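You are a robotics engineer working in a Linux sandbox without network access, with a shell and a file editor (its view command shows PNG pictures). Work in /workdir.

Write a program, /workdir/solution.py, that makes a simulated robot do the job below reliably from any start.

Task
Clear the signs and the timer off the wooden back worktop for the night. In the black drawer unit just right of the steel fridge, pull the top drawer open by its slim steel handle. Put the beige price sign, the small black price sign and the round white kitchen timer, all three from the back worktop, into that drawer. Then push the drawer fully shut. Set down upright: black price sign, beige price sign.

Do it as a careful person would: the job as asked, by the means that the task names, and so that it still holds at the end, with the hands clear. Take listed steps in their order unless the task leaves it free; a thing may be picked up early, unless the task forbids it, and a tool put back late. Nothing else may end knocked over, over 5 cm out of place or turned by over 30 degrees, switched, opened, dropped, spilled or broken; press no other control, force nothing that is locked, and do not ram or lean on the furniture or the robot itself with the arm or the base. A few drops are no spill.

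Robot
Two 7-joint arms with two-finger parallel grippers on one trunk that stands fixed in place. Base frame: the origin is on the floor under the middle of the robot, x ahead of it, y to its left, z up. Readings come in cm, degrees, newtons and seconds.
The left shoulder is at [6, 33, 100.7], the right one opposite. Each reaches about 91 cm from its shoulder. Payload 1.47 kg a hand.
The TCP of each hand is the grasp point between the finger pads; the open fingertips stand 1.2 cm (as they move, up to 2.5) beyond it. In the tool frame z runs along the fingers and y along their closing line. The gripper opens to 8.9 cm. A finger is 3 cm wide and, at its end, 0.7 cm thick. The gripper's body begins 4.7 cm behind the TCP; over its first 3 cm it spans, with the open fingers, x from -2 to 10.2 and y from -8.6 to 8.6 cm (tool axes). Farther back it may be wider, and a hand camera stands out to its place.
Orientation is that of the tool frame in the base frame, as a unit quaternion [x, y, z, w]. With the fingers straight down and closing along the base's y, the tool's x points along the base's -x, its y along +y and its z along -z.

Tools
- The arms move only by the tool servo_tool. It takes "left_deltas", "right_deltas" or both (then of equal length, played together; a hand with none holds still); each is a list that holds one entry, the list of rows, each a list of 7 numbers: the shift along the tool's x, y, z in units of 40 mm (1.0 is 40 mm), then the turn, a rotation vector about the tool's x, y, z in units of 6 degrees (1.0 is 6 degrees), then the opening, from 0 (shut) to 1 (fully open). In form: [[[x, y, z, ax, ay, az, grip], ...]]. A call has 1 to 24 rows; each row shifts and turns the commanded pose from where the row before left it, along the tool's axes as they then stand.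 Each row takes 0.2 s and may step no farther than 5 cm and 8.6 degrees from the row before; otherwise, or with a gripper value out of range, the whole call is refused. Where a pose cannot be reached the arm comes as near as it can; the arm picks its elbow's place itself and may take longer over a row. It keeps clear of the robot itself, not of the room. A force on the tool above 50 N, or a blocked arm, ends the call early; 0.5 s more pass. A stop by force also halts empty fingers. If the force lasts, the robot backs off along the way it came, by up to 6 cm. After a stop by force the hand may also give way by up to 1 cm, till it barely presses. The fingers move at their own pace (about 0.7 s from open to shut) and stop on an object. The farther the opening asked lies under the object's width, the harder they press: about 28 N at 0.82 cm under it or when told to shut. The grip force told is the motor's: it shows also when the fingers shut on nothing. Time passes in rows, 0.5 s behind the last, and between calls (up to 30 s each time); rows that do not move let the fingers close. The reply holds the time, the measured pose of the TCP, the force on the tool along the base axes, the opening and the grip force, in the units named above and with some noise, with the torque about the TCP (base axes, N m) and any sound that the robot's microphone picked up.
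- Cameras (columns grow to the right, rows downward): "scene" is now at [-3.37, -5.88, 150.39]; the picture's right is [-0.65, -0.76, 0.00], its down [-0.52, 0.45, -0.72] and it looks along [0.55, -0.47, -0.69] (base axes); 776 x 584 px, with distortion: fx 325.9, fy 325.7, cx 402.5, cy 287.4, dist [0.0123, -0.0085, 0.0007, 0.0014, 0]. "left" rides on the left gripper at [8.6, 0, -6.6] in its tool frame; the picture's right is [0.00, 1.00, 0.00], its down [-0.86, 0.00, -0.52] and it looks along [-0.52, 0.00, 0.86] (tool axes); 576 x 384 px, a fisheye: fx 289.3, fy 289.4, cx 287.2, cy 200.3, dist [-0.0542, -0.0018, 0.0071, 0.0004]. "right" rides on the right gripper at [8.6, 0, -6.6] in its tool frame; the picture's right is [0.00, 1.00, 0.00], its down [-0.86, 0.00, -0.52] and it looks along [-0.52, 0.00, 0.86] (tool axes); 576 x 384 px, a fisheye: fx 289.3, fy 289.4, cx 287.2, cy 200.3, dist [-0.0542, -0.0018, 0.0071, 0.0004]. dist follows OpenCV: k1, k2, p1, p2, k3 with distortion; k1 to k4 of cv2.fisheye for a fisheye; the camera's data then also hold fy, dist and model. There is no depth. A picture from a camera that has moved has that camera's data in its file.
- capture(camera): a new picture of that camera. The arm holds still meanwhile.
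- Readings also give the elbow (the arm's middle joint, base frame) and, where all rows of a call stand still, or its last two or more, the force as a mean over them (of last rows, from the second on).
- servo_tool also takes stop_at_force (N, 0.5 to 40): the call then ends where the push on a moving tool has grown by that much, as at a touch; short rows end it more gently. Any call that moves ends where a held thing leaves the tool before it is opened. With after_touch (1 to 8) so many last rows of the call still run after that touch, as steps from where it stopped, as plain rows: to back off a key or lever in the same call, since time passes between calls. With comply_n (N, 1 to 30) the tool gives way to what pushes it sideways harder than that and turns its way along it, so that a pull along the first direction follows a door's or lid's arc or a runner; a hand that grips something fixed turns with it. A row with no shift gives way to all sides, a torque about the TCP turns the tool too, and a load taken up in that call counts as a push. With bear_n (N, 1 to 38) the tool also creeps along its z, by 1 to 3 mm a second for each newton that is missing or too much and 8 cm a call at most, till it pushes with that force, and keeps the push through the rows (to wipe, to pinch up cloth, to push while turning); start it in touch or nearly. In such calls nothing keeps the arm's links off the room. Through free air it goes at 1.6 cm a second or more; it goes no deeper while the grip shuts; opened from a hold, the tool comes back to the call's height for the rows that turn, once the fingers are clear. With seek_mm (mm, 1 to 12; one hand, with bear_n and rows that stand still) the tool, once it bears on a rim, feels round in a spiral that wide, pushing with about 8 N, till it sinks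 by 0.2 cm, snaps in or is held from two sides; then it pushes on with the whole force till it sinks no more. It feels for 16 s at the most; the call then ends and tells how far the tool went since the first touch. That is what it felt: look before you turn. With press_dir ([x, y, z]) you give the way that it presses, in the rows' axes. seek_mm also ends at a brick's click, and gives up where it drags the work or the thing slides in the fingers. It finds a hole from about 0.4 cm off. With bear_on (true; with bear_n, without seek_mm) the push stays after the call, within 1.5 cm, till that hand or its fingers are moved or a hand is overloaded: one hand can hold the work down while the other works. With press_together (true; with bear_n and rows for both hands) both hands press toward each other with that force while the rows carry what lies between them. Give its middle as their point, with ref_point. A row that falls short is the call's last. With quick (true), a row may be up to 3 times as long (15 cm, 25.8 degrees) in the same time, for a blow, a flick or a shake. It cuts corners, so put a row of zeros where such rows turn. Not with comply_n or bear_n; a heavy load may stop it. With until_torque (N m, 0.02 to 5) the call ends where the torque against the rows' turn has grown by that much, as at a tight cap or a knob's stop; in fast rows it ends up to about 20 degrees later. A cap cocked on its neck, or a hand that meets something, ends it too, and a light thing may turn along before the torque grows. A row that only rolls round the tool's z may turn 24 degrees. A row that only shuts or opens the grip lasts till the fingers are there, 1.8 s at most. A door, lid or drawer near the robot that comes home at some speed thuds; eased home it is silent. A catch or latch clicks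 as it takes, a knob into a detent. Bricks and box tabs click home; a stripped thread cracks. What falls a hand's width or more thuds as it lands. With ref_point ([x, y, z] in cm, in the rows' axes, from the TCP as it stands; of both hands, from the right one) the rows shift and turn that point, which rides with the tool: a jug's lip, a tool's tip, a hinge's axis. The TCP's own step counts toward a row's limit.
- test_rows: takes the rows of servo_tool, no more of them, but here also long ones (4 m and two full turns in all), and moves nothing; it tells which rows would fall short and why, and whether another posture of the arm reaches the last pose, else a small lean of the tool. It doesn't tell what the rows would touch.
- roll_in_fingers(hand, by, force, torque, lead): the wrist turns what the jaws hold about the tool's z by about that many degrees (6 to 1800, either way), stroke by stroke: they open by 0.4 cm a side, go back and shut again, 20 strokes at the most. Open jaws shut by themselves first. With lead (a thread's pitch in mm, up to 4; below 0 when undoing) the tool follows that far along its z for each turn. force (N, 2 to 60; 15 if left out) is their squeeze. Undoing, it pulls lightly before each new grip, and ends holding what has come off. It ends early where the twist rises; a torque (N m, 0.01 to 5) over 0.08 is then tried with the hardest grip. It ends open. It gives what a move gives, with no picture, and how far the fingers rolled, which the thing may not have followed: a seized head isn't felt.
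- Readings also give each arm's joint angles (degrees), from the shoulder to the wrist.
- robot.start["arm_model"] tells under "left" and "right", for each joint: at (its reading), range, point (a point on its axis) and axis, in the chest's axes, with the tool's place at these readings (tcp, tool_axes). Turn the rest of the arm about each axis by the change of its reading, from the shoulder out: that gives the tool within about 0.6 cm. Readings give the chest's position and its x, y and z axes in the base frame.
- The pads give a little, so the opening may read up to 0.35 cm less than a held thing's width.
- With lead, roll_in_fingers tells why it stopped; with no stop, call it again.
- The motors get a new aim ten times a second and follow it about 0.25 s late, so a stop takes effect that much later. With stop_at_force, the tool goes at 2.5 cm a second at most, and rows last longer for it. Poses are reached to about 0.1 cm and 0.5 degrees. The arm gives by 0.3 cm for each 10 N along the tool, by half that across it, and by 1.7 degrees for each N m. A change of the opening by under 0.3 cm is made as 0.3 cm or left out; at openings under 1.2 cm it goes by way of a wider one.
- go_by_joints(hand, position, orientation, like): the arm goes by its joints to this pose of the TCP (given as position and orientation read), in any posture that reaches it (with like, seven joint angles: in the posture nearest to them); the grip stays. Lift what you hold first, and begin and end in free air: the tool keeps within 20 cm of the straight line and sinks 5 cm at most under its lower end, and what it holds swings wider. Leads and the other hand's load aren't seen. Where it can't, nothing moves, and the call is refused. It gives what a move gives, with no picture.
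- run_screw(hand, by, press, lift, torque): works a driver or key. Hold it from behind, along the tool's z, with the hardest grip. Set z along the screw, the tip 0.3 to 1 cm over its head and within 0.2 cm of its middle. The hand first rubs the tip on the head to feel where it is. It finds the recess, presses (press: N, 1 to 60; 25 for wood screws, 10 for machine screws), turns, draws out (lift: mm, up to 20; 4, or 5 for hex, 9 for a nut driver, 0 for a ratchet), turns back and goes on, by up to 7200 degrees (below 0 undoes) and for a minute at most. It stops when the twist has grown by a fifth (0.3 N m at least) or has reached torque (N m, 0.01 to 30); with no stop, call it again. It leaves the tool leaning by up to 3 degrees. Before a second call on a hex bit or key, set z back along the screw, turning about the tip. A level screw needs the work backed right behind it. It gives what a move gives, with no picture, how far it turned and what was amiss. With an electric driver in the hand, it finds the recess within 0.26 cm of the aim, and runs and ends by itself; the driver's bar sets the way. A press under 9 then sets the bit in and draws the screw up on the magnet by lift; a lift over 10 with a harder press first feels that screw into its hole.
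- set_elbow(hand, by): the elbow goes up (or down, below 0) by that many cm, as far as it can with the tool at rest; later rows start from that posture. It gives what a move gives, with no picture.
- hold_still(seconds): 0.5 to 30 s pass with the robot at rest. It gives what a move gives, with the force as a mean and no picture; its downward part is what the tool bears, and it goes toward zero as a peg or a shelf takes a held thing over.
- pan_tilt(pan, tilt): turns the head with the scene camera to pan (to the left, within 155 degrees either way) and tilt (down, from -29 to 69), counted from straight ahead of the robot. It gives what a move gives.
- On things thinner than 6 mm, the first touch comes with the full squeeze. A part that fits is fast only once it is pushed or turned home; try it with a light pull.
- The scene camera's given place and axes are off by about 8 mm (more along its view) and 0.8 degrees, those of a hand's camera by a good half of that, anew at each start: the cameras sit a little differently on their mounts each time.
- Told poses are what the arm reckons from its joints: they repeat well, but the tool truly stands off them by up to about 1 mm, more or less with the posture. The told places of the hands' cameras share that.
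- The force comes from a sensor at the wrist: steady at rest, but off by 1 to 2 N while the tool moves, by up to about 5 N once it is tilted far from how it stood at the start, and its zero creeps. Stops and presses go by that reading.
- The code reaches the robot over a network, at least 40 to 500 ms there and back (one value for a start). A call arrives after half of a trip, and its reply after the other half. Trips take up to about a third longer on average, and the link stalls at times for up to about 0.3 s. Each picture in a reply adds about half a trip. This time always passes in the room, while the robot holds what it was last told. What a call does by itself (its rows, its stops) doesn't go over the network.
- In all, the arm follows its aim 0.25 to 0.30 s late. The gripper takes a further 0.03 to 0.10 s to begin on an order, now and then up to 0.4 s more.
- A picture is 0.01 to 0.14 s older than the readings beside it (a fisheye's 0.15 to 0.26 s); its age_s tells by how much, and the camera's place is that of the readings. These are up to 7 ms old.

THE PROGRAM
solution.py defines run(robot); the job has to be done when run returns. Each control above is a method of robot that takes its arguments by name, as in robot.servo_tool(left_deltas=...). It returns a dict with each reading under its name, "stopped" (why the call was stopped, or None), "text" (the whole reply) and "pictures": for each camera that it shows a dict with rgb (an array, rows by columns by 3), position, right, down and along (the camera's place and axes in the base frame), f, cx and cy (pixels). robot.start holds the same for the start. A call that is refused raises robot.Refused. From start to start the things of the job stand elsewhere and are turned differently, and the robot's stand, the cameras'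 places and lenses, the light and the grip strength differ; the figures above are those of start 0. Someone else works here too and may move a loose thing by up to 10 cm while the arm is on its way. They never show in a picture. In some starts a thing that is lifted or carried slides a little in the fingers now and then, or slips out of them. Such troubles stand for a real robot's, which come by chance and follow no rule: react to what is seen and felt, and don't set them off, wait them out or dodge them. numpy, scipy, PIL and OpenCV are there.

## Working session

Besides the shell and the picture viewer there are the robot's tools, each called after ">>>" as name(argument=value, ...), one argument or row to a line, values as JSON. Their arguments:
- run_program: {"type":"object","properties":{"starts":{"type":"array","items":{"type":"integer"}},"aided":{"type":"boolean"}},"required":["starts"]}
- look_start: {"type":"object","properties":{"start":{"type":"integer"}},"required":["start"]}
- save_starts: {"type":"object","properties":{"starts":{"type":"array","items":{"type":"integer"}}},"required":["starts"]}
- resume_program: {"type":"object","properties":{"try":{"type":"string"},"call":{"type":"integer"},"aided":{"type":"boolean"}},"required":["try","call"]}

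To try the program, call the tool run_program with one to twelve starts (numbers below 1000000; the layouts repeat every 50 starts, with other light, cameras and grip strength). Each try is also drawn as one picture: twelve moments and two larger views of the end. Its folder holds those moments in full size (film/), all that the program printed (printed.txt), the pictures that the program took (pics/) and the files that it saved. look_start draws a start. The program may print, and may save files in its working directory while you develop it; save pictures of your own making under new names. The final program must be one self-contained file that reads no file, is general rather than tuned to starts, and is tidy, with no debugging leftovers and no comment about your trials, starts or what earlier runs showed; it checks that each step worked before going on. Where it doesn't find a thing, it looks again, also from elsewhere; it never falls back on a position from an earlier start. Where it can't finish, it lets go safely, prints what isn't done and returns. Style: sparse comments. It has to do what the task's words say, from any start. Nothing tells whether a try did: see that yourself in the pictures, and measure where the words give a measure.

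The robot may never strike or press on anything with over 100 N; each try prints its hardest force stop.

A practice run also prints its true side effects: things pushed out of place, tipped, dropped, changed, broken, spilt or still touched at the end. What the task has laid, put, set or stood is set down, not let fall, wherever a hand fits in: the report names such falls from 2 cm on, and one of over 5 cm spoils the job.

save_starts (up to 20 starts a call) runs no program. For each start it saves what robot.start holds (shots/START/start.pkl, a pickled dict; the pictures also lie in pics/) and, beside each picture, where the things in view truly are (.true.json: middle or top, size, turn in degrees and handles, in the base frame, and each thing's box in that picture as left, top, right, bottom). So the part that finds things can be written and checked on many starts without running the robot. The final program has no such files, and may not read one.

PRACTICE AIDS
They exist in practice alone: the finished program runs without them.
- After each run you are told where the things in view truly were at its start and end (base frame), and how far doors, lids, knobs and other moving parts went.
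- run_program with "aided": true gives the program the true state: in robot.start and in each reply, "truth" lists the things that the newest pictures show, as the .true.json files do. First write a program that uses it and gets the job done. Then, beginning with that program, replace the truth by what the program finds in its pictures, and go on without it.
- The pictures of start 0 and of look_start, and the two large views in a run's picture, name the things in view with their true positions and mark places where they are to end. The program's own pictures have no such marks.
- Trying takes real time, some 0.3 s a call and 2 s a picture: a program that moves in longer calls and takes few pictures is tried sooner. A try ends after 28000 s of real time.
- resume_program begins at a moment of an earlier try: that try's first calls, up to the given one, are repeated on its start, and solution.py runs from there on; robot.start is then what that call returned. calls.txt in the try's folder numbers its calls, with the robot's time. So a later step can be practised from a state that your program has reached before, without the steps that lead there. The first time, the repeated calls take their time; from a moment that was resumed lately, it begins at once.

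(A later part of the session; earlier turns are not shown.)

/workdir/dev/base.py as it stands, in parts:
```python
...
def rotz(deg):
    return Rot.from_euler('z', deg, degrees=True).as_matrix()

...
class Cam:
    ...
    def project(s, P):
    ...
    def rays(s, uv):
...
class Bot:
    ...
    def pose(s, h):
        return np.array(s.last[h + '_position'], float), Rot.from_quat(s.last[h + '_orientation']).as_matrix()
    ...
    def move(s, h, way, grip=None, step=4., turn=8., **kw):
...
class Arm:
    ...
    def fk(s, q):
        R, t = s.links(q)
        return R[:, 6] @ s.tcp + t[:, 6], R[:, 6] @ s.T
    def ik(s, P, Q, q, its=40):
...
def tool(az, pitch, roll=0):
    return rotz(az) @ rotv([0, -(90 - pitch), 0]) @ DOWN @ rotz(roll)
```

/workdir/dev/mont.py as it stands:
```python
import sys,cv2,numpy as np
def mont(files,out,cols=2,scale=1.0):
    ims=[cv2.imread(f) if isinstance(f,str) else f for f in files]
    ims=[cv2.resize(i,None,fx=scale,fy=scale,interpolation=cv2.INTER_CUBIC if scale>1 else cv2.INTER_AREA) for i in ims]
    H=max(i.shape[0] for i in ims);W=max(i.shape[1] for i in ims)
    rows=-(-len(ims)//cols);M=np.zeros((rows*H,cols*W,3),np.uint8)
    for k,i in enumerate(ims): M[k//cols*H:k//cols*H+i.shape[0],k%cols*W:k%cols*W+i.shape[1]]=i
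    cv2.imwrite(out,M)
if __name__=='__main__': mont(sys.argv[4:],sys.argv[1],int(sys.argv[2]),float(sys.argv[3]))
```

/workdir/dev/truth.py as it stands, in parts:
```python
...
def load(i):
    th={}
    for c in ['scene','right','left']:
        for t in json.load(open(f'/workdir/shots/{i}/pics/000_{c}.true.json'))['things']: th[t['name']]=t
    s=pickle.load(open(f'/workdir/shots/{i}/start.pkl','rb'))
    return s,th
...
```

>>> run_program(
  starts=[4],
  aided=true,
)

```text
start 4: the program ran to its end; ended at 67 s after 49 calls; force stops 0; side effects: none; picture: runs/005_start4/film.png
truly, at the start (base frame, cm): top right back counter drawer middle [73.5, 14.0, 78.8], slid to 3.0 (shut 0.0, open 47.5); kitchen timer middle [62.9, -19.0, 92.7], turned 125.0 degrees; price sign middle [72.9, 3.1, 93.9], turned -32.0 degrees; beige price sign middle [57.9, -4.1, 95.0], turned -100.0 degrees; oven door middle [55.1, -41.0, 122.9], turned to 0.0 degrees (shut 0.0, open 88.0); dial middle [62.9, -19.0, 95.8], turned to 0.0 degrees (shut 0.0, open 355.0); mug middle [67.0, 17.8, 95.7], turned -70.0 degrees; milk jug middle [65.0, 29.8, 96.0], turned -90.0 degrees
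truly, at the end (base frame, cm): top right back counter drawer middle [54.3, 14.0, 78.8], slid to 22.23 (shut 0.0, open 47.5); kitchen timer middle [62.9, -19.0, 92.7], turned 125.0 degrees; top right back counter drawer inside top [60.9, 14.0, 76.8], turned -90.0 degrees; price sign middle [72.9, 3.1, 93.9], turned -32.0 degrees; beige price sign middle [57.9, -4.1, 95.0], turned -100.0 degrees; oven door middle [55.1, -41.0, 122.9], turned to 0.0 degrees (shut 0.0, open 88.0); dial middle [62.9, -19.0, 95.8], turned to 0.0 degrees (shut 0.0, open 355.0); right espresso machine steam knob middle [60.6, 60.5, 129.2], turned to 0.0 degrees (shut 0.0, open 90.0); milk jug middle [65.0, 29.8, 96.0], turned -90.0 degrees; oven power switch middle [56.6, -53.2, 97.5], turned to 9.0 degrees (shut -9.0, open 9.0)
truly, parts that move: top right back counter drawer slides from 0 (shut) to 475 (open) mm: 30 at the start, 30 to 222.3 on the way, 222.3 at the end; oven door turns from 0 (shut) to 88 (open) degrees: 0 at the start, 0 to 0 on the way, 0 at the end; dial turns from 0 (shut) to 355 (open) degrees: 0 at the start, 0 to 0 on the way, 0 at the end; second right back counter drawer slides from 0 (shut) to 475 (open) mm: 0 at the start, 0 to 0 on the way, 0 at the end; oven power switch turns from -9 (shut) to 9 (open) degrees: 9 at the start, 9 to 9 on the way, 9 at the end; third right back counter drawer slides from 0 (shut) to 475 (open) mm: 0 at the start, 0 to 0 on the way, 0 at the end; right espresso machine steam knob turns from 0 (shut) to 90 (open) degrees: 0 at the start, 0 to 0 on the way, 0 at the end
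t 32.6 err [ 0.02 -0.03  0.1 ] 0.1 q [-55.2, -38.8, 86.3, 162.2, -29.2, -20.0, -15.3] F [-0.8, 0.3, -0.4] w 4.06 []
left t 36.0 err [ 0.   -0.12  0.04] 0.1 q [-77.7, -47.0, 105.2, 154.0, -26.8, -29.3, -13.1] F [-0.6, -0.1, -0.2] w 4.06 []
left t 37.8 err [ 0.   -0.09  0.02] 0.5 q [-77.5, -48.0, 105.3, 154.3, -26.0, -30.1, -13.0] F [-2.2, -2.0, 1.8] w 1.17 []
time_s: 37.8
left_position: [49.0, 13.91, 80.52]
left_orientation: [0.652, -0.652, 0.274, -0.273]
left_wrist_force: [-2.2, -2.0, 1.8]
left_torque: [0.04, -0.13, 0.0]
left_grip_width: 1.17
left_gripper_force: 25.1
left_joint angles: [-77.5, -48.0, 105.3, 154.3, -26.0, -30.1, -13.0]
left_elbow: [6.0, 9.69, 119.29]
right_position: [39.98, -19.98, 114.96]
right_orientation: [0.967, 0.241, 0.084, -0.019]
right_wrist_force: [0.6, 0.3, 0.0]
right_torque: [-0.04, 0.09, 0.0]
right_grip_width: 8.89
right_gripper_force: 0.0
right_joint angles: [24.1, -28.3, -2.7, 116.2, -0.4, 82.3, -6.4]
right_elbow: [-2.4, -37.02, 129.0]
left joints allow a turn about the tool's z of: [230.0, -270.0]
chest position: [-0.0, -0.0, 100.7]
chest axes: [[1.0, 0.0, 0.0001], [0.0, 1.0, 0.0001], [-0.0001, -0.0001, 1.0]]
head pan, tilt: [-2.6, 50.4]
left t 40.5 err [ 0.14 -0.08  0.03] 0.2 q [-64.8, -47.3, 100.8, 162.2, -23.2, -28.7, -11.6] F [3.0, -2.6, 1.0] w 1.17 []
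left t 43.8 err [ 0.03 -0.04  0.01] 0.1 q [-50.4, -60.5, 89.6, 166.2, -48.8, -32.0, 19.4] F [3.5, -5.0, 1.1] w 1.17 []
left t 46.4 err [ 1.61 -0.05  0.04] 0.1 q [-41.8, -70.3, 85.4, 167.5, -63.7, -35.9, 39.2] F [3.3, -4.7, 1.4] w 1.17 []
left t 50.1 err [ 0.71 -0.01  0.03] 0.2 q [-28.8, -103.7, 84.7, 167.6, -79.2, -61.4, 72.2] F [2.9, -5.8, 1.4] w 1.17 []
left t 51.0 err [3.7  0.   0.03] 0.2 q [-28.8, -103.7, 84.7, 167.8, -79.0, -61.4, 71.9] F [3.5, -4.6, 1.1] w 1.17 []
left t 53.3 err [0. 0. 0.] 0.2 q [-29.1, -103.4, 84.5, 167.6, -79.3, -61.4, 72.0] F [-0.6, 0.1, -0.6] w 4.06 []
left t 54.1 err [ 6.17  0.09 -6.25] 0.2 q [-27.3, -105.9, 82.1, 167.9, -82.7, -63.8, 74.2] F [-0.5, 0.0, -0.6] w 4.06 []
left t 58.9 err [0.02 0.1  0.  ] 0.2 q [-98.2, -27.3, 103.3, 89.5, -153.4, -84.4, 4.0] F [-0.4, 0.0, 0.0] w 4.06 []
left t 60.2 err [-0.02 -0.04 -0.06] 0.6 q [-112.1, -36.9, 110.3, 85.0, -145.1, -82.3, -3.1] F [-0.4, 0.2, -0.3] w 4.06 []
left t 63.4 err [-0.02 -0.14  0.06] 0.7 q [-104.7, -15.0, 126.8, 102.8, -167.6, -68.6, -71.1] F [-0.5, 0.2, -0.4] w 4.06 []
left t 66.8 err [ 0.04  0.11 -0.03] 0.5 q [-79.9, -15.4, 40.8, 106.9, -169.6, -85.3, -41.2] F [-0.1, -0.1, 0.0] w 4.06 []
```

```bash
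cd /workdir; R=runs/005_start4; grep -v -E '^(left_|right_|chest|head|time_s|left joints|right joints)' $R/printed.txt | head -28 | cut -c1-330; ls $R/pics/*.png | xargs -n1 basename | tr '\n' ' '; grep -h -o '{"name": "top right back counter drawer inside[^}]*}' $R/pics/*.true.json | tail -1;  python3 dev/mont.py pics/a.png 2 1.3 $(ls $R/pics/*right.png | tail -4); python3 dev/mont.py pics/b.png 3 1 $(ls $R/pics/*left.png | tail -7);  python3 dev/mont.py pics/c.png 2 1 $(ls $R/pics/*scene.png | tail -4)
```

```text
ik err [0.0001013]
goq [  30.3   -4.1    0.2   96.4    0.    87.7 -149.5] -> [32.3, -4.1, -1.6, 96.4, -0.2, 87.7, -149.4] 1.6 None [ 0.01  0.02 -0.02]
right t 2.6 err [-0.02  0.03  0.02] 0.3 q [32.3, -4.2, -1.6, 96.5, -0.2, 87.6, -149.3] F [-0.2, 0.3, 0.3] w 8.89 []
right t 3.5 err [-0.02 -0.09  0.02] 0.6 q [32.2, -3.9, -1.8, 96.1, 0.1, 88.1, -149.1] F [-0.2, 0.0, 0.3] w 8.89 []
right t 4.4 err [0.06 0.04 0.02] 0.2 q [32.3, -4.0, -1.6, 96.3, -0.2, 87.6, -149.4] F [-0.1, -0.1, 0.1] w 8.89 []
right t 6.8 err [-0.03  0.02 -0.12] 0.2 q [32.2, -5.2, -1.5, 104.4, -0.2, 80.7, -149.3] F [0.1, 0.2, 0.1] w 8.89 []
right t 8.7 err [-0.03  0.05  0.03] 0.2 q [36.8, 7.9, 4.0, 82.2, -0.7, 89.8, -139.3] F [-0.3, 0.1, 0.2] w 8.89 []
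ik err [0.00412033]
goq [ -22.3   -6.5   49.1   96.3    4.9   87.9 -153.5] -> [-21.0, -6.1, 48.2, 96.2, 4.5, 88.1, -153.1] 1.9 None [-0.03  0.07  0.01]
right t 11.5 err [-0.01 -0.04  0.  ] 0.3 q [-20.9, -6.1, 48.0, 96.1, 4.5, 88.2, -153.1] F [-0.2, 0.0, 0.1] w 8.89 []
right t 12.4 err [ 0.03 -0.05 -0.02] 0.6 q [-21.0, -6.9, 47.5, 96.9, 5.3, 87.4, -154.2] F [-0.3, 0.2, 0.3] w 8.89 []
right t 14.7 err [0.   0.01 0.  ] 0.4 q [-20.2, -7.9, 47.2, 104.1, 5.6, 81.1, -154.0] F [0.1, 0.1, 0.3] w 8.89 []
right t 16.5 err [ 0.04 -0.01 -0.05] 0.3 q [-6.8, 13.0, 55.3, 81.7, -10.6, 91.0, -132.3] F [0.1, 0.1, 0.2] w 8.89 []
every row is in reach
ik err [0.00089065]
goq [28.  14.4 -0.8 87.   0.5 58.6 -1. ] -> [26.6, 14.4, 0.8, 87.0, -0.3, 58.6, -0.5] 3.6 None [ 0.04 -0.02 -0.01]
ik err [0.00039592]
goq [30.1 27.6 -0.7 82.3 -1.  35.1  2.2] -> [28.8, 27.7, 1.0, 82.0, -2.4, 35.5, 3.0] 1.5 None [ 0.04 -0.01  0.02]
ik err [0.00341741]
goq [ 21.1  32.2   7.6  78.7  -5.4  34.4 -38.3] -> [19.8, 32.5, 9.4, 78.3, -7.1, 34.8, -37.0] 1.8 None [0.03 0.02 0.02]
ik err [0.00029923]
goq [27.9 19.   0.4 80.1 -0.2 71.   0.4] -> [25.2, 18.9, 3.9, 80.3, -1.6, 70.9, 1.2] 1.8 None [-0.03 -0.02 -0.04]
ik err [0.00199701]
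goq [ 2.380e+01 -2.830e+01 -2.600e+00  1.162e+02 -1.000e-01  8.220e+01
 -6.600e+00] -> [24.0, -28.4, -2.7, 116.3, -0.4, 82.2, -6.4] 2.2 None [-0.05 -0.02 -0.05]
ik err [0.00518231]
goq [ 21.2 -54.9  25.8 167.2 -16.2  30.9 -35.2] -> [21.5, -54.7, 25.3, 167.2, -16.8, 30.9, -35.1] 3.1 None [ 0.02  0.05 -0.07]
left t 32.6 err [ 0.02 -0.03  0.1 ] 0.1 q [-55.2, -38.8, 86.3, 162.2, -29.2, -20.0, -15.3] F [-0.8, 0.3, -0.4] w 4.06 []
000_left.png 000_right.png 000_scene.png 002_scene.png 018_right.png 020_right.png 022_right.png 025_right.png 027_scene.png 029_left.png 032_left.png 033_scene.png 035_left.png 036_scene.png 045_scene.png 048_left.png 051_left.png 053_left.png 055_left.png 058_scene.png grep: runs/005_start4/pics/*.true.json: No such file or directory
```

View /workdir/pics/a.png

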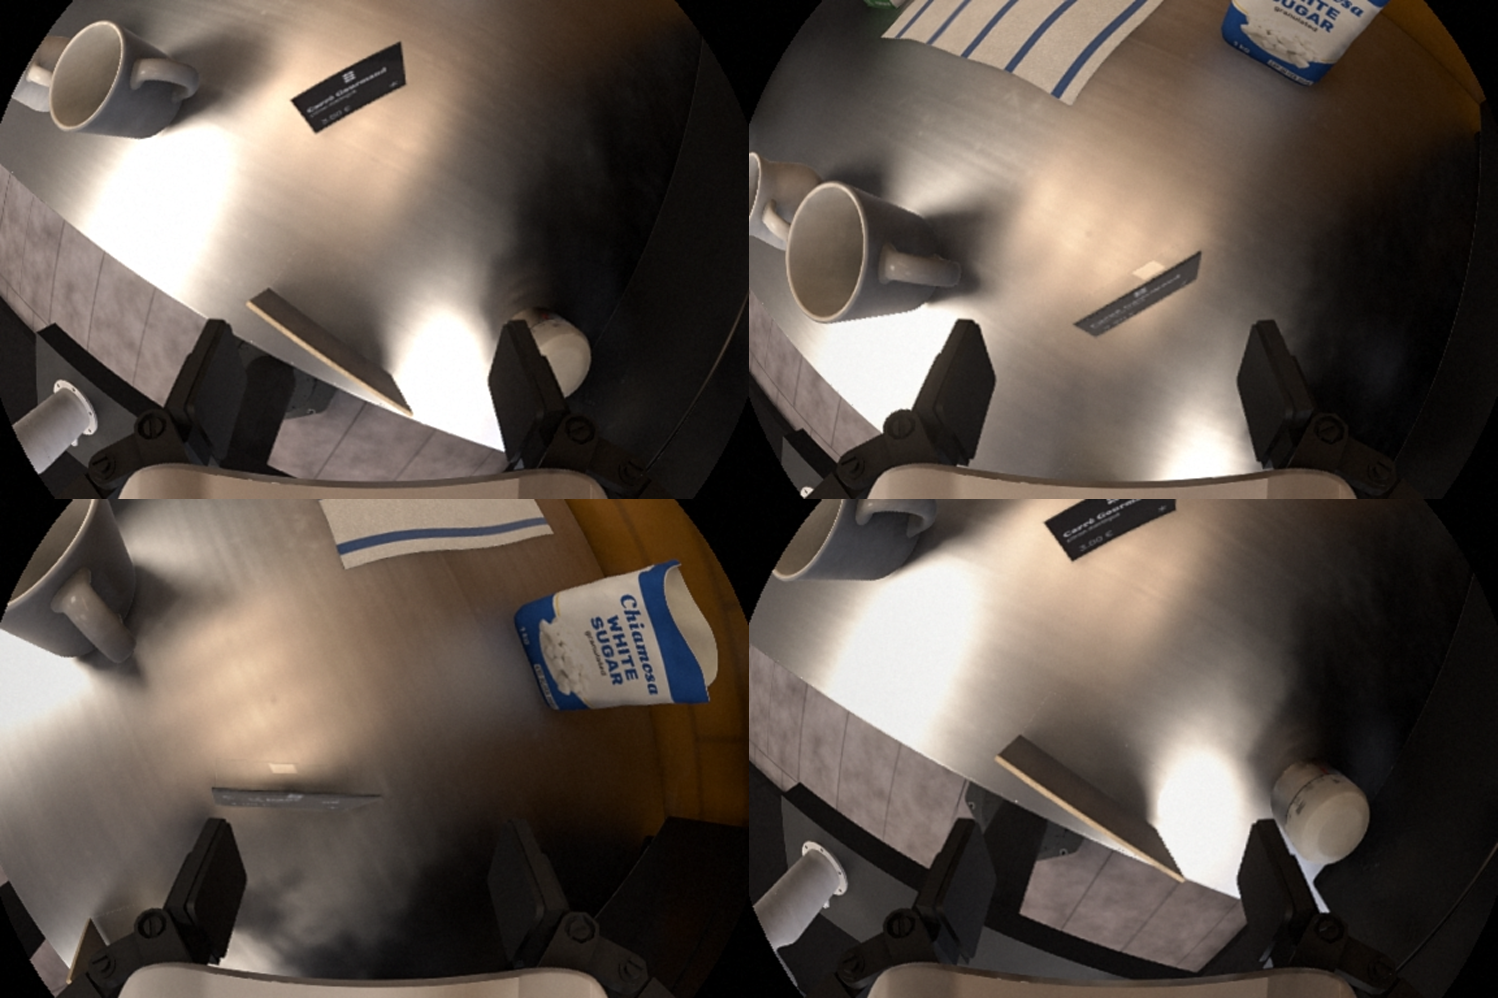

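View /workdir/pics/b.png

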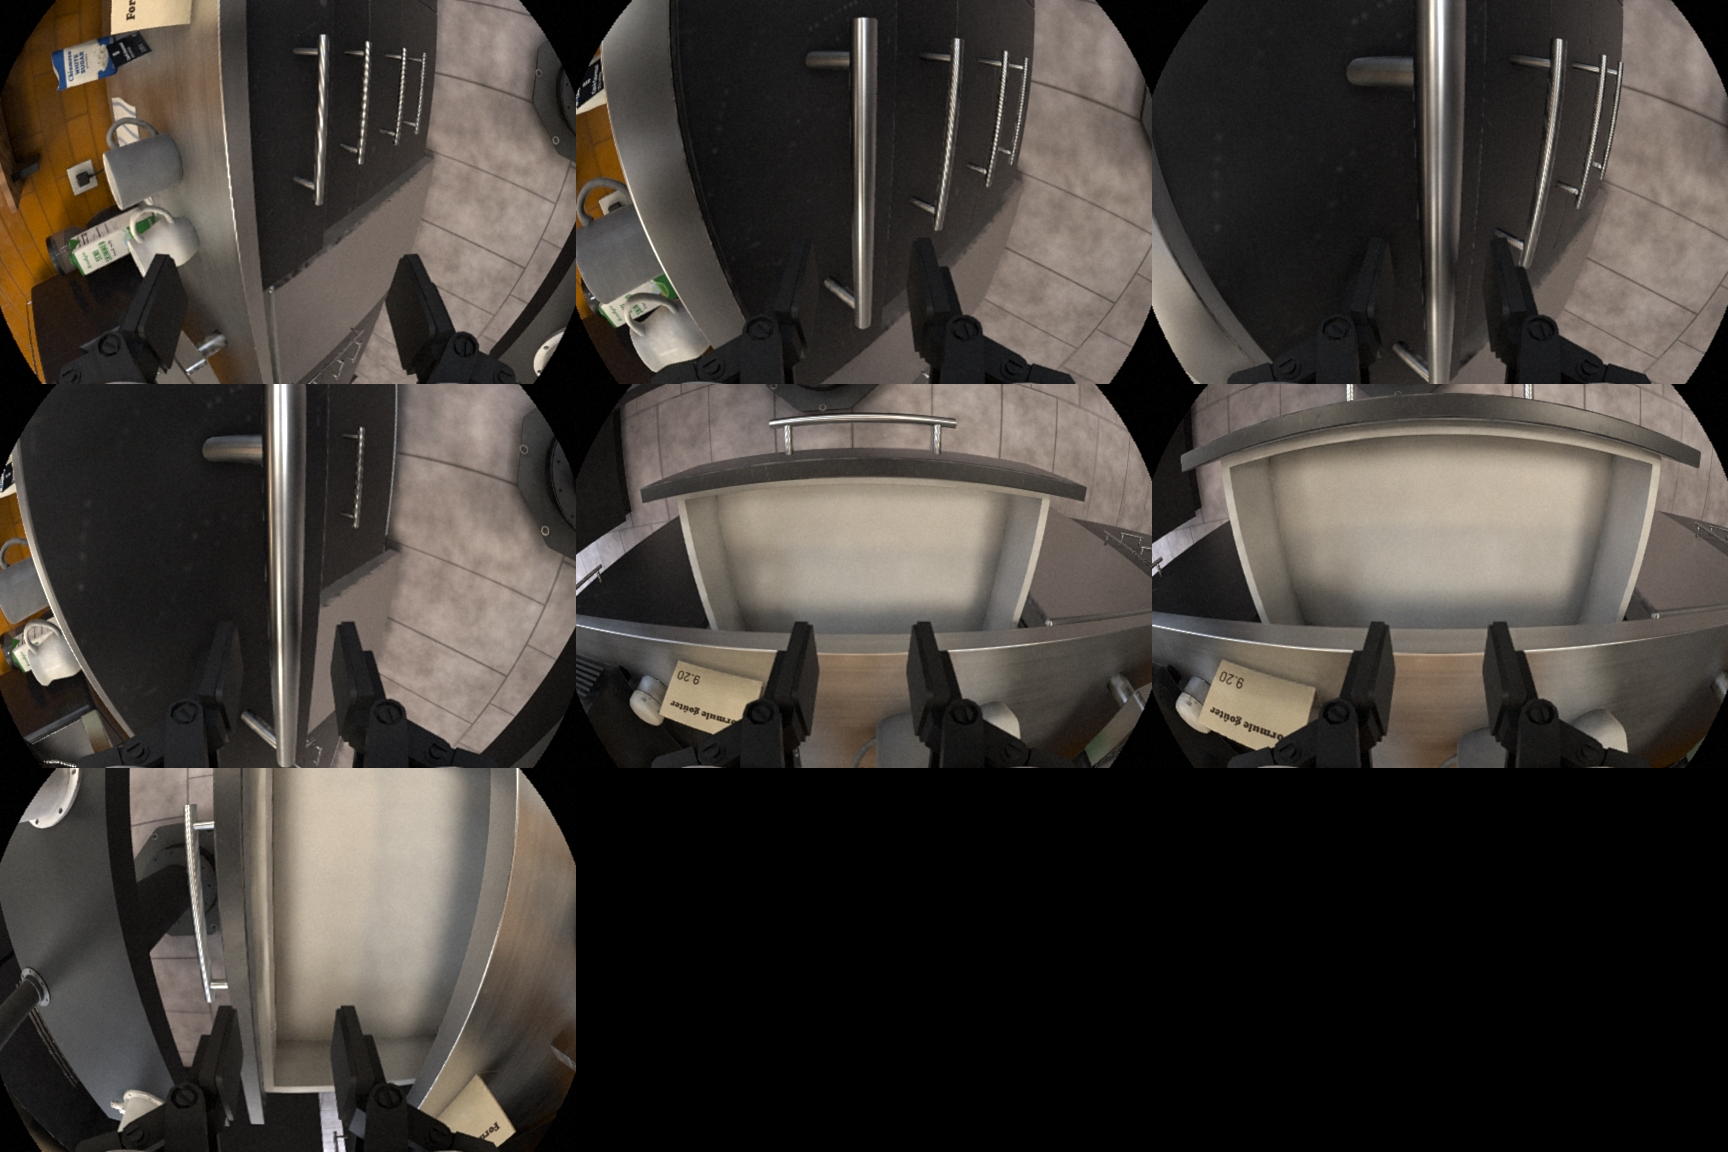

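View /workdir/pics/c.png

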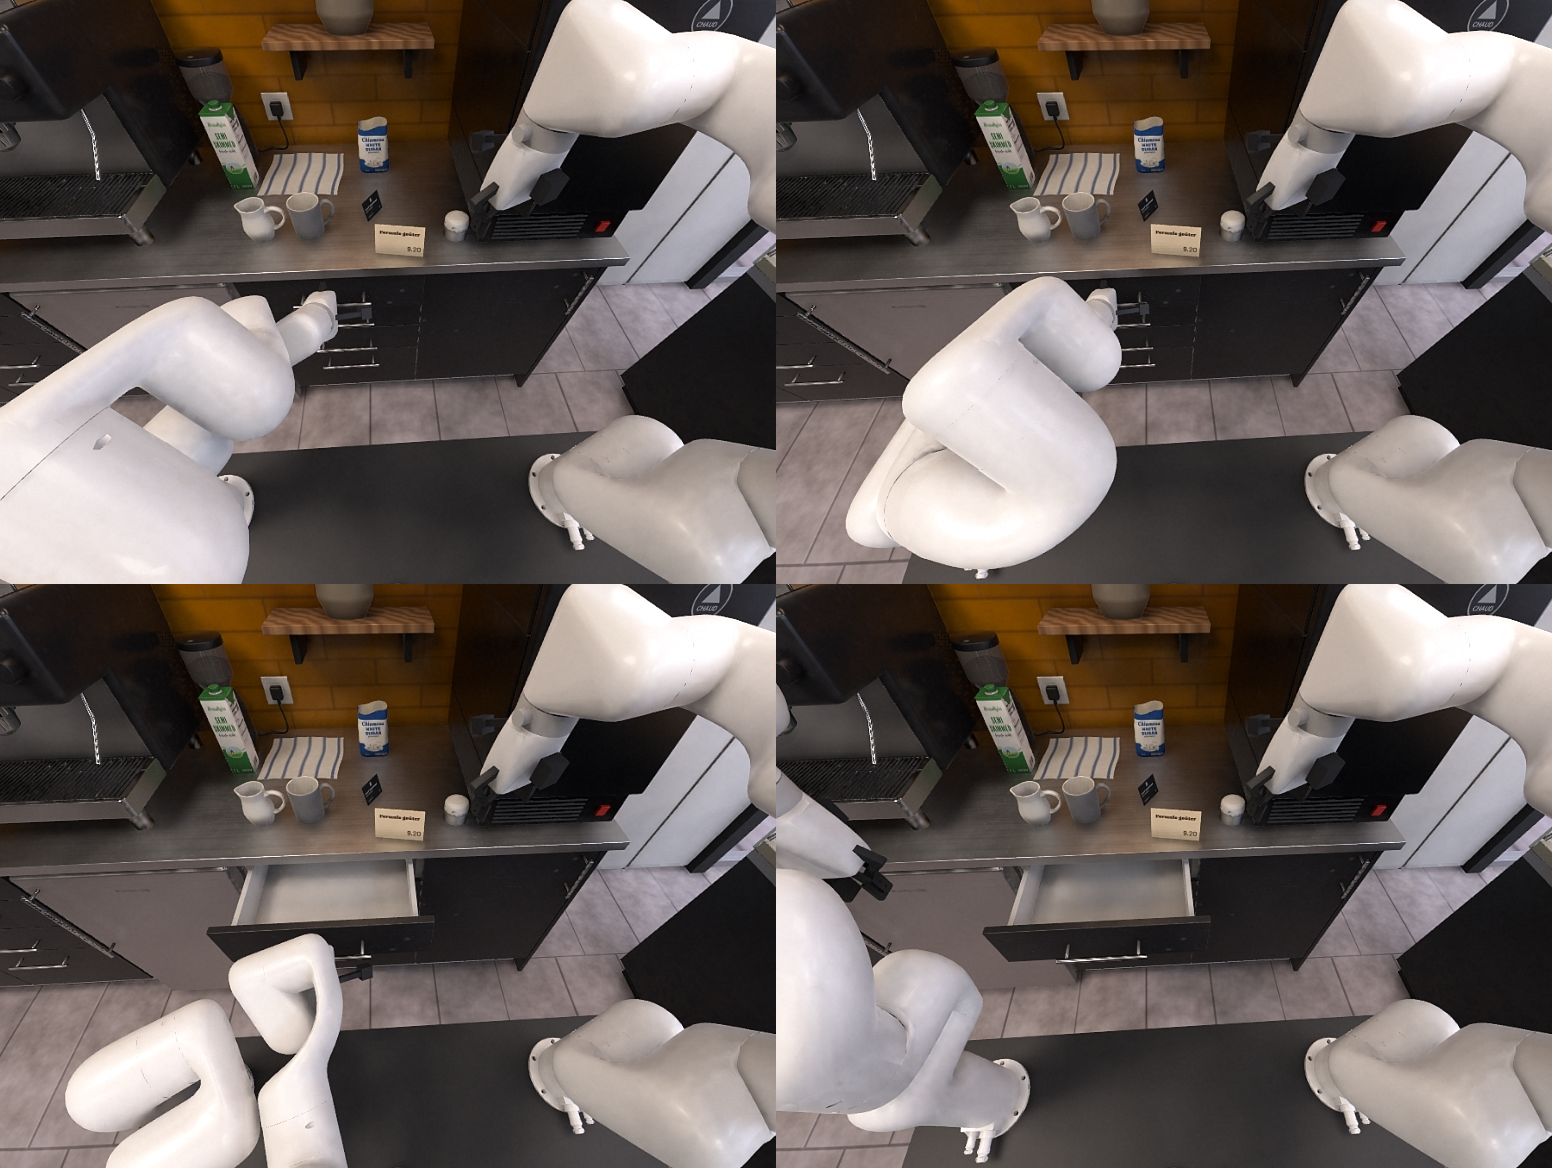

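```bash
cd /workdir; cat > dev/viz.py <<'E'
import json,cv2,numpy as np
from base import *
from mont import mont
def pic(f):
    d=json.load(open(f.replace('.png','.json'))); d['rgb']=cv2.imread(f)[...,::-1].copy(); return d
def camk(f,o=(0,0),yaw=0):
    d=pic(f); R=rotz(-yaw)
    d['position']=R@(np.array(d['position'])-[o[0],o[1],0])
    for k in ('right','down','along'): d[k]=R@np.array(d[k])
    return Cam(d)
def rect(c,axis,val,ur,vr,res=10,gamma=1.,grid=5):
    # axis z: u=-Y, v=-X ; axis x: u=-Y, v=-Z ; axis y: u=X, v=-Z
    u=np.arange(ur[0],ur[1],np.sign(ur[1]-ur[0])/res); v=np.arange(vr[0],vr[1],np.sign(vr[1]-vr[0])/res)
    U,V=np.meshgrid(u,v); W=np.full_like(U,val)
    P={'z':np.stack([V,U,W],-1),'x':np.stack([W,U,V],-1),'y':np.stack([U,W,V],-1)}[axis]
    uv=c.project(P).astype(np.float32)
    im=cv2.remap(c.rgb,uv[...,0],uv[...,1],cv2.INTER_CUBIC)[...,::-1]
    im=(255*(im/255.)**gamma).astype(np.uint8).copy(); g=im.copy()
    for a in range(-200,250,grid):
        x=int(round(abs(a-ur[0])*res)); y=int(round(abs(a-vr[0])*res))
        if min(ur)<=a<=max(ur): cv2.line(g,(x,0),(x,9999),(0,255,0),1); cv2.putText(im,str(a),(x+1,10),0,.35,(0,0,255)); cv2.putText(g,str(a),(x+1,10),0,.35,(0,0,255))
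        if min(vr)<=a<=max(vr): cv2.line(g,(0,y),(9999,y),(0,255,0),1); cv2.putText(im,str(a),(0,y-1),0,.35,(0,0,255)); cv2.putText(g,str(a),(0,y-1),0,.35,(0,0,255))
    return cv2.addWeighted(im,.75,g,.25,0)
def tri(obs):
    A=np.zeros((3,3));b=np.zeros(3)
    for c,uv in obs:
        d=c.rays(np.array(uv,float)); M=np.eye(3)-np.outer(d,d); A+=M; b+=M@c.p
    P=np.linalg.solve(A,b); return P,[np.round(c.project(P)-uv,1).tolist() for c,uv in obs]
E
cd dev; python3 - <<'E'
from viz import *
R='../runs/005_start4/pics/'; o=(52,14)
a,b,c=[camk(R+f+'.png',o) for f in ('051_left','053_left','055_left')]
print(a.p,b.p,c.p)
ims=[rect(k,'z',85.5,(28,-28),(5,-27),13) for k in (a,b,c)]+[rect(k,'z',76.8,(28,-28),(5,-27),13) for k in (a,b,c)]
mont([ims[i] for i in (0,3,1,4,2,5)],'../pics/a.png',2)
E
```

```text
[-2.061e+01 -2.000e-02  1.116e+02] [-1.5580e+01 -2.0000e-02  1.0658e+02] [-14.07   8.45 104.73]
```

View /workdir/pics/a.png

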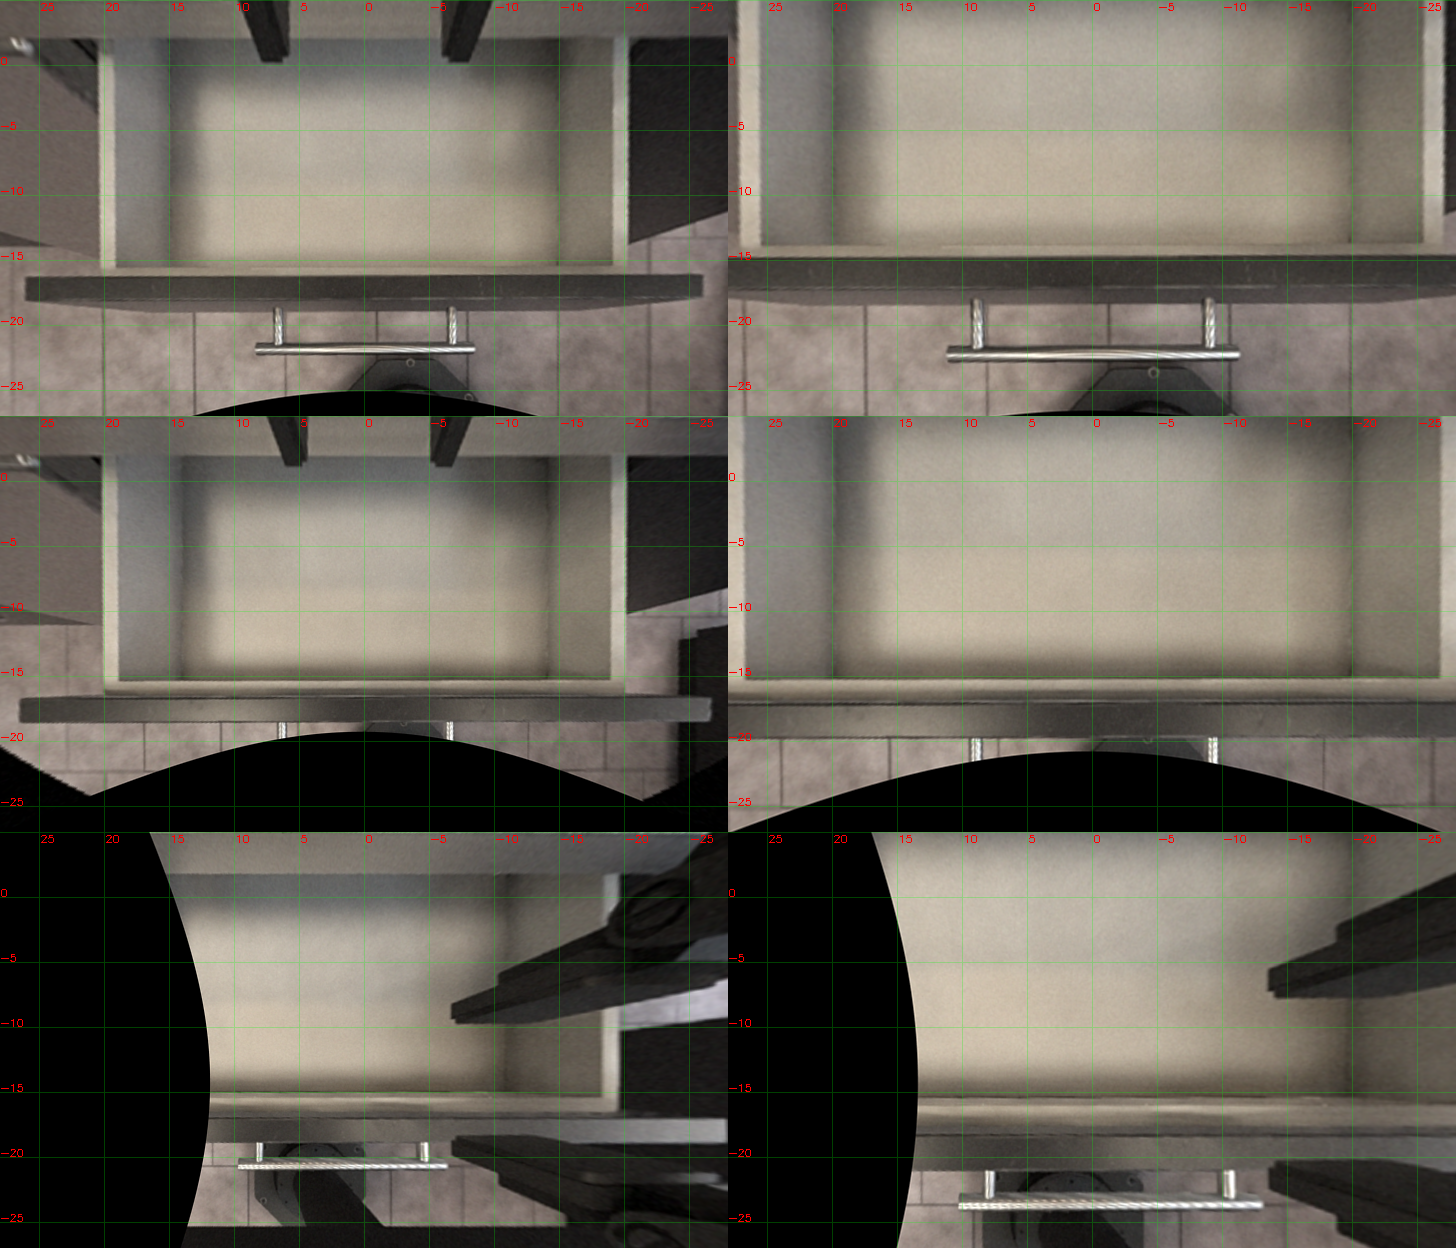

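```bash
cd /workdir/dev; python3 - <<'E'
from viz import *
R4='../runs/004_start4/pics/';R='../runs/005_start4/pics/'; o=(52,14)
a=camk(R4+'004_right.png',o); b=camk(R+'018_right.png',o); c=camk(R+'058_scene.png',o); d=camk(R+'022_right.png',o)
e=camk('../shots/23/pics/000_left.png',(42,-1)); f=camk('../shots/23/pics/000_scene.png',(42,-1))
ims=[rect(k,'z',91,(60,-80),(70,-10),5.5,.6,10) for k in (a,b,c,d,e,f)]
mont(ims,'../pics/a.png',2)
mont([cv2.convertScaleAbs((255*(cv2.imread(R4+n)/255.)**.6).astype(np.uint8)) for n in ('007_scene.png','009_scene.png','011_scene.png','023_scene.png')],'../pics/b.png',2)
E
```

```text
(no output)
```

View /workdir/pics/a.png

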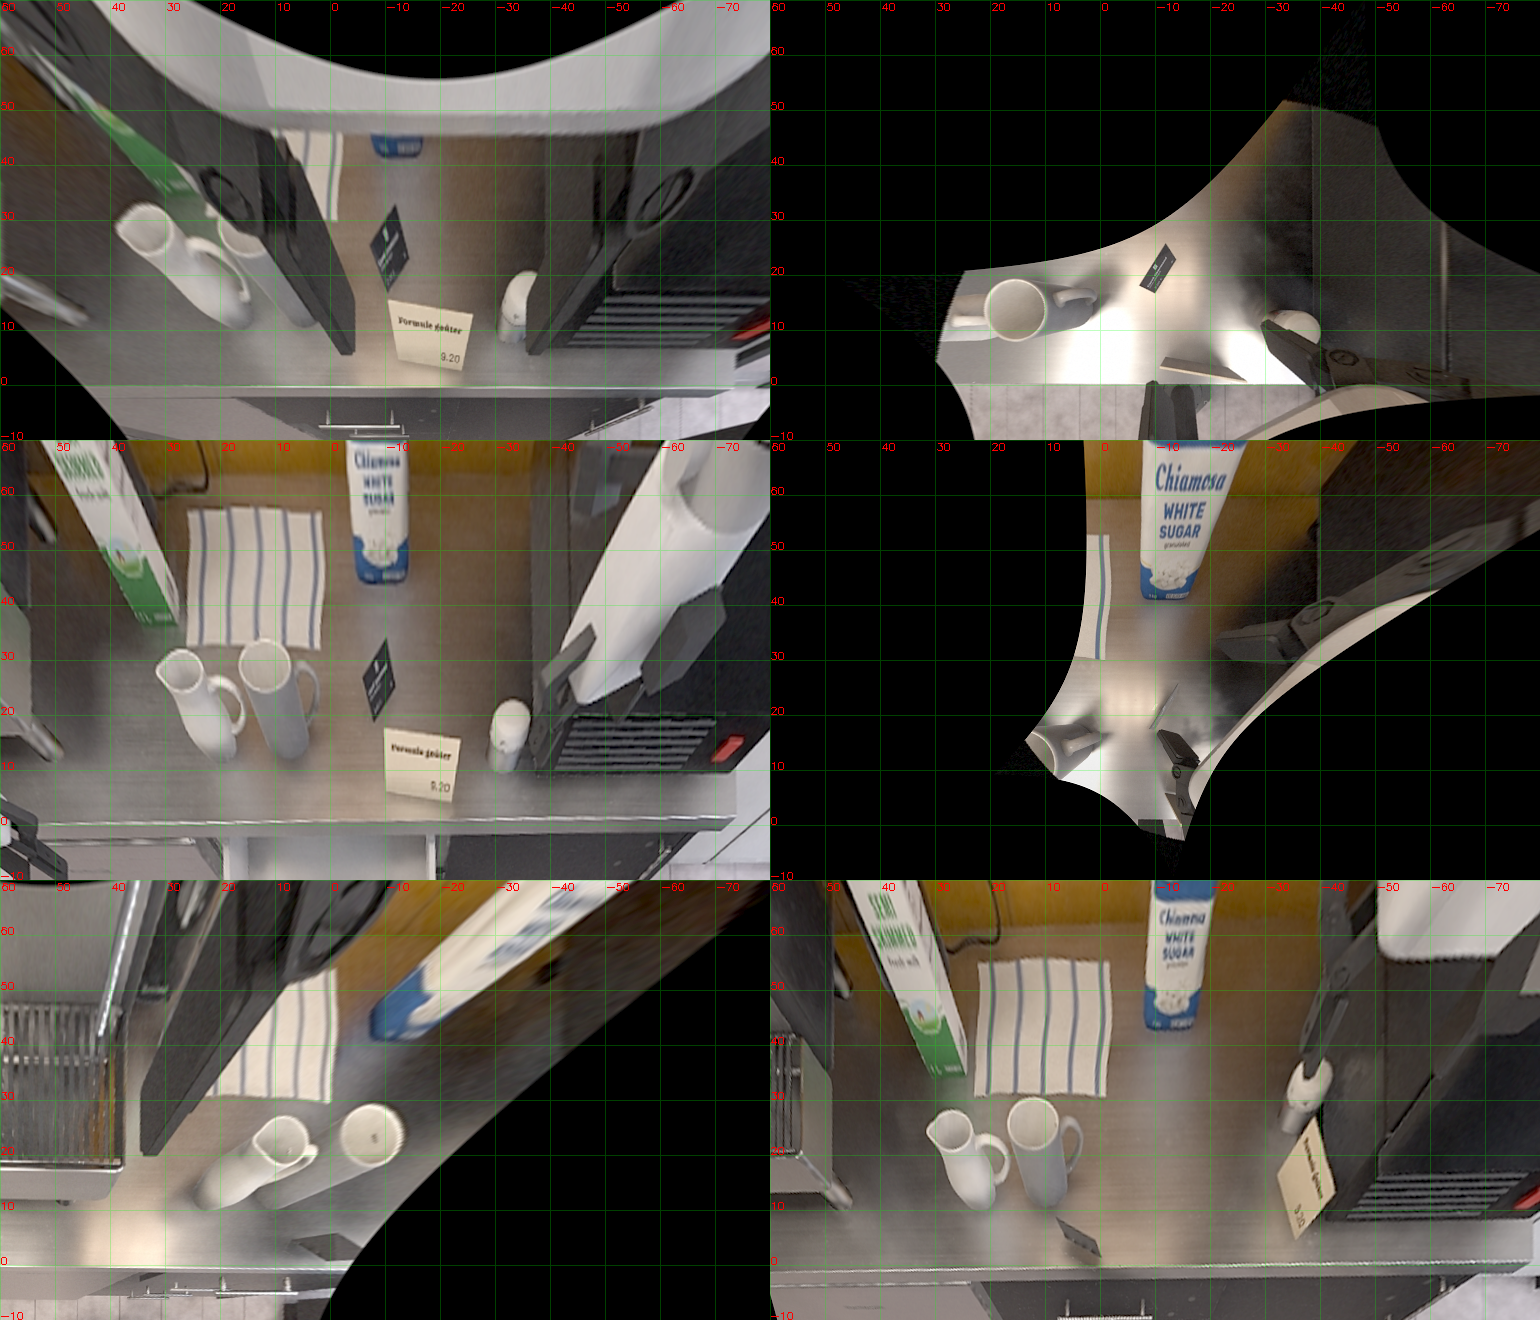

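View /workdir/pics/b.png

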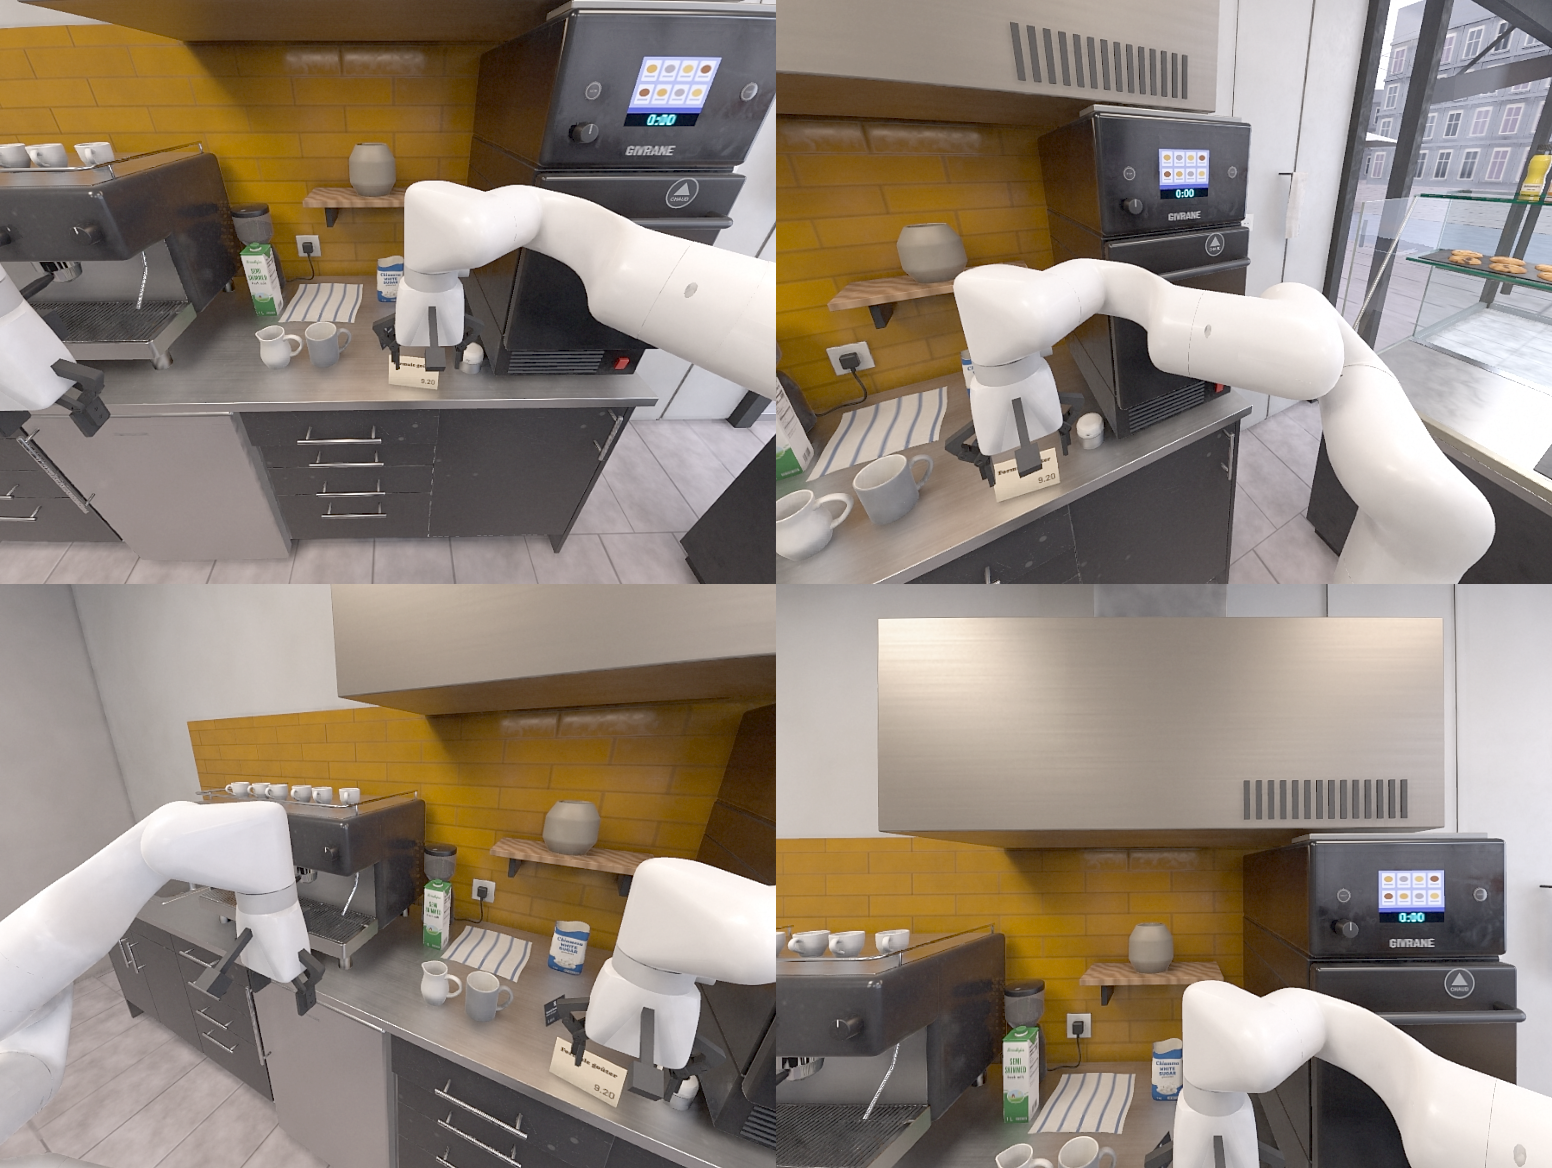

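```bash
cd /workdir && cat >> dev/base.py <<'E'

class Ex(Bot):
    def __init__(s,robot):
        super().__init__(robot); s.A={h:Arm(robot.start,h) for h in ('left','right')}; s.log=[]
    def goq(s,h,q):
        p,R=s.A[h].fk(q); t=s.last['time_s']
        try:
            s.last=s.r.go_by_joints(hand=h,position=p[0].tolist(),orientation=Rot.from_matrix(R[0]).as_quat().tolist(),like=[float(x) for x in q])
            print('goq',np.round(q).tolist(),'->',s.last[h+'_joint angles'],round(s.last['time_s']-t,1),s.last['stopped'])
        except s.r.Refused as e: print('refused',e)
    def go(s,h,P,Q,q=None):
        if q is None: q=s.last[h+'_joint angles']
        q,e=s.A[h].ik(np.array(P,float),Q,q,100)
        if e[0]>.2: print('ik err',e)
        s.goq(h,q[0])
    def snap(s,c):
        r=s.r.capture(camera=c); s.log.append((r['pictures'][c],{k:v for k,v in s.last.items() if k not in('pictures','truth','text')},r.get('truth'))); return r
    def save(s,n='log.pkl'):
        import pickle; pickle.dump((s.r.start,s.log),open(n,'wb'))
E
cat > solution.py <<'E'
import sys; sys.path.insert(0,'/workdir/dev')
from base import *
def run(robot):
    b=Ex(robot); o=np.array([52,14,0])
    b.go('left',[25,60,105],tool(60,90),[50,0,0,100,0,80,0])
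    h='right'
    # gripper seen by the left hand camera and the head
    b.go(h,[35,-5,108],tool(90,0,0),[20,10,0,100,0,0,0])
    b.snap('scene')
    for roll in (90,):
        b.go(h,[35,-5,108],tool(90,0,roll)); b.snap('scene')
    b.go('left',[35,-8,125],tool(-90,60,180),[-60,20,0,80,0,40,0])
    for g in (1,.45,0):
        b.move(h,[b.pose(h)]*5,grip=g); b.snap('left')
    b.move(h,[b.pose(h)]*5,grip=1)
    b.go(h,[35,-5,108],tool(90,0,0)); b.snap('left')
    b.go(h,[35,-5,108],tool(90,0,180)); b.snap('left')
    b.go('left',[25,60,105],tool(60,90),[50,0,0,100,0,80,0])
    b.go(h,[40,5,100],tool(50,60,180),[50,20,0,100,0,50,0]); b.snap('scene')
    b.go(h,[40,30,95],tool(60,40,180)); b.snap('scene')
    b.go(h,[40,30,95],tool(60,40,180),[20,60,60,60,-60,50,0]); b.snap('scene')
    b.go(h,[40,30,95],tool(60,40,180),[80,60,-60,60,60,50,0]); b.snap('scene')
    b.go(h,[25,-55,110],tool(-50,90,180),[-50,0,0,100,0,80,0])
    h='left'
    b.go(h,[45,0,112],tool(-35,50,180),[-40,20,0,100,0,50,0]); b.snap('scene'); b.snap(h)
    b.go(h,[45,-10,120],tool(-40,10,180)); b.snap('scene'); b.snap(h)
    b.go(h,[62,-8,122],tool(-50,20,180)); b.snap('scene'); b.snap(h)
    b.move(h,[b.pose(h)]*5,grip=0)
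    Q=tool(-60,15,180)
    for X,z in ((6,125),(6,108),(14,108),(14,102)):
        b.move(h,[(o+[X,-30,z],Q)])
        b.move(h,[(o+[X,-40,z],Q)],step=1,stop_at_force=3)
        p,R=b.pose(h); print('touch',p-o,p-o+R[:,2]*2.4)
        b.move(h,[(o+[X,-30,z],Q)])
    b.move(h,[(o+[-10,-15,115],Q)])
    b.go(h,[45,25,120],tool(20,20,180),[20,-20,0,120,0,0,0]); b.snap(h)
    b.go(h,[62,25,120],tool(0,20,180)); b.snap(h)
    b.save()
E
```

```text
(no output)
```

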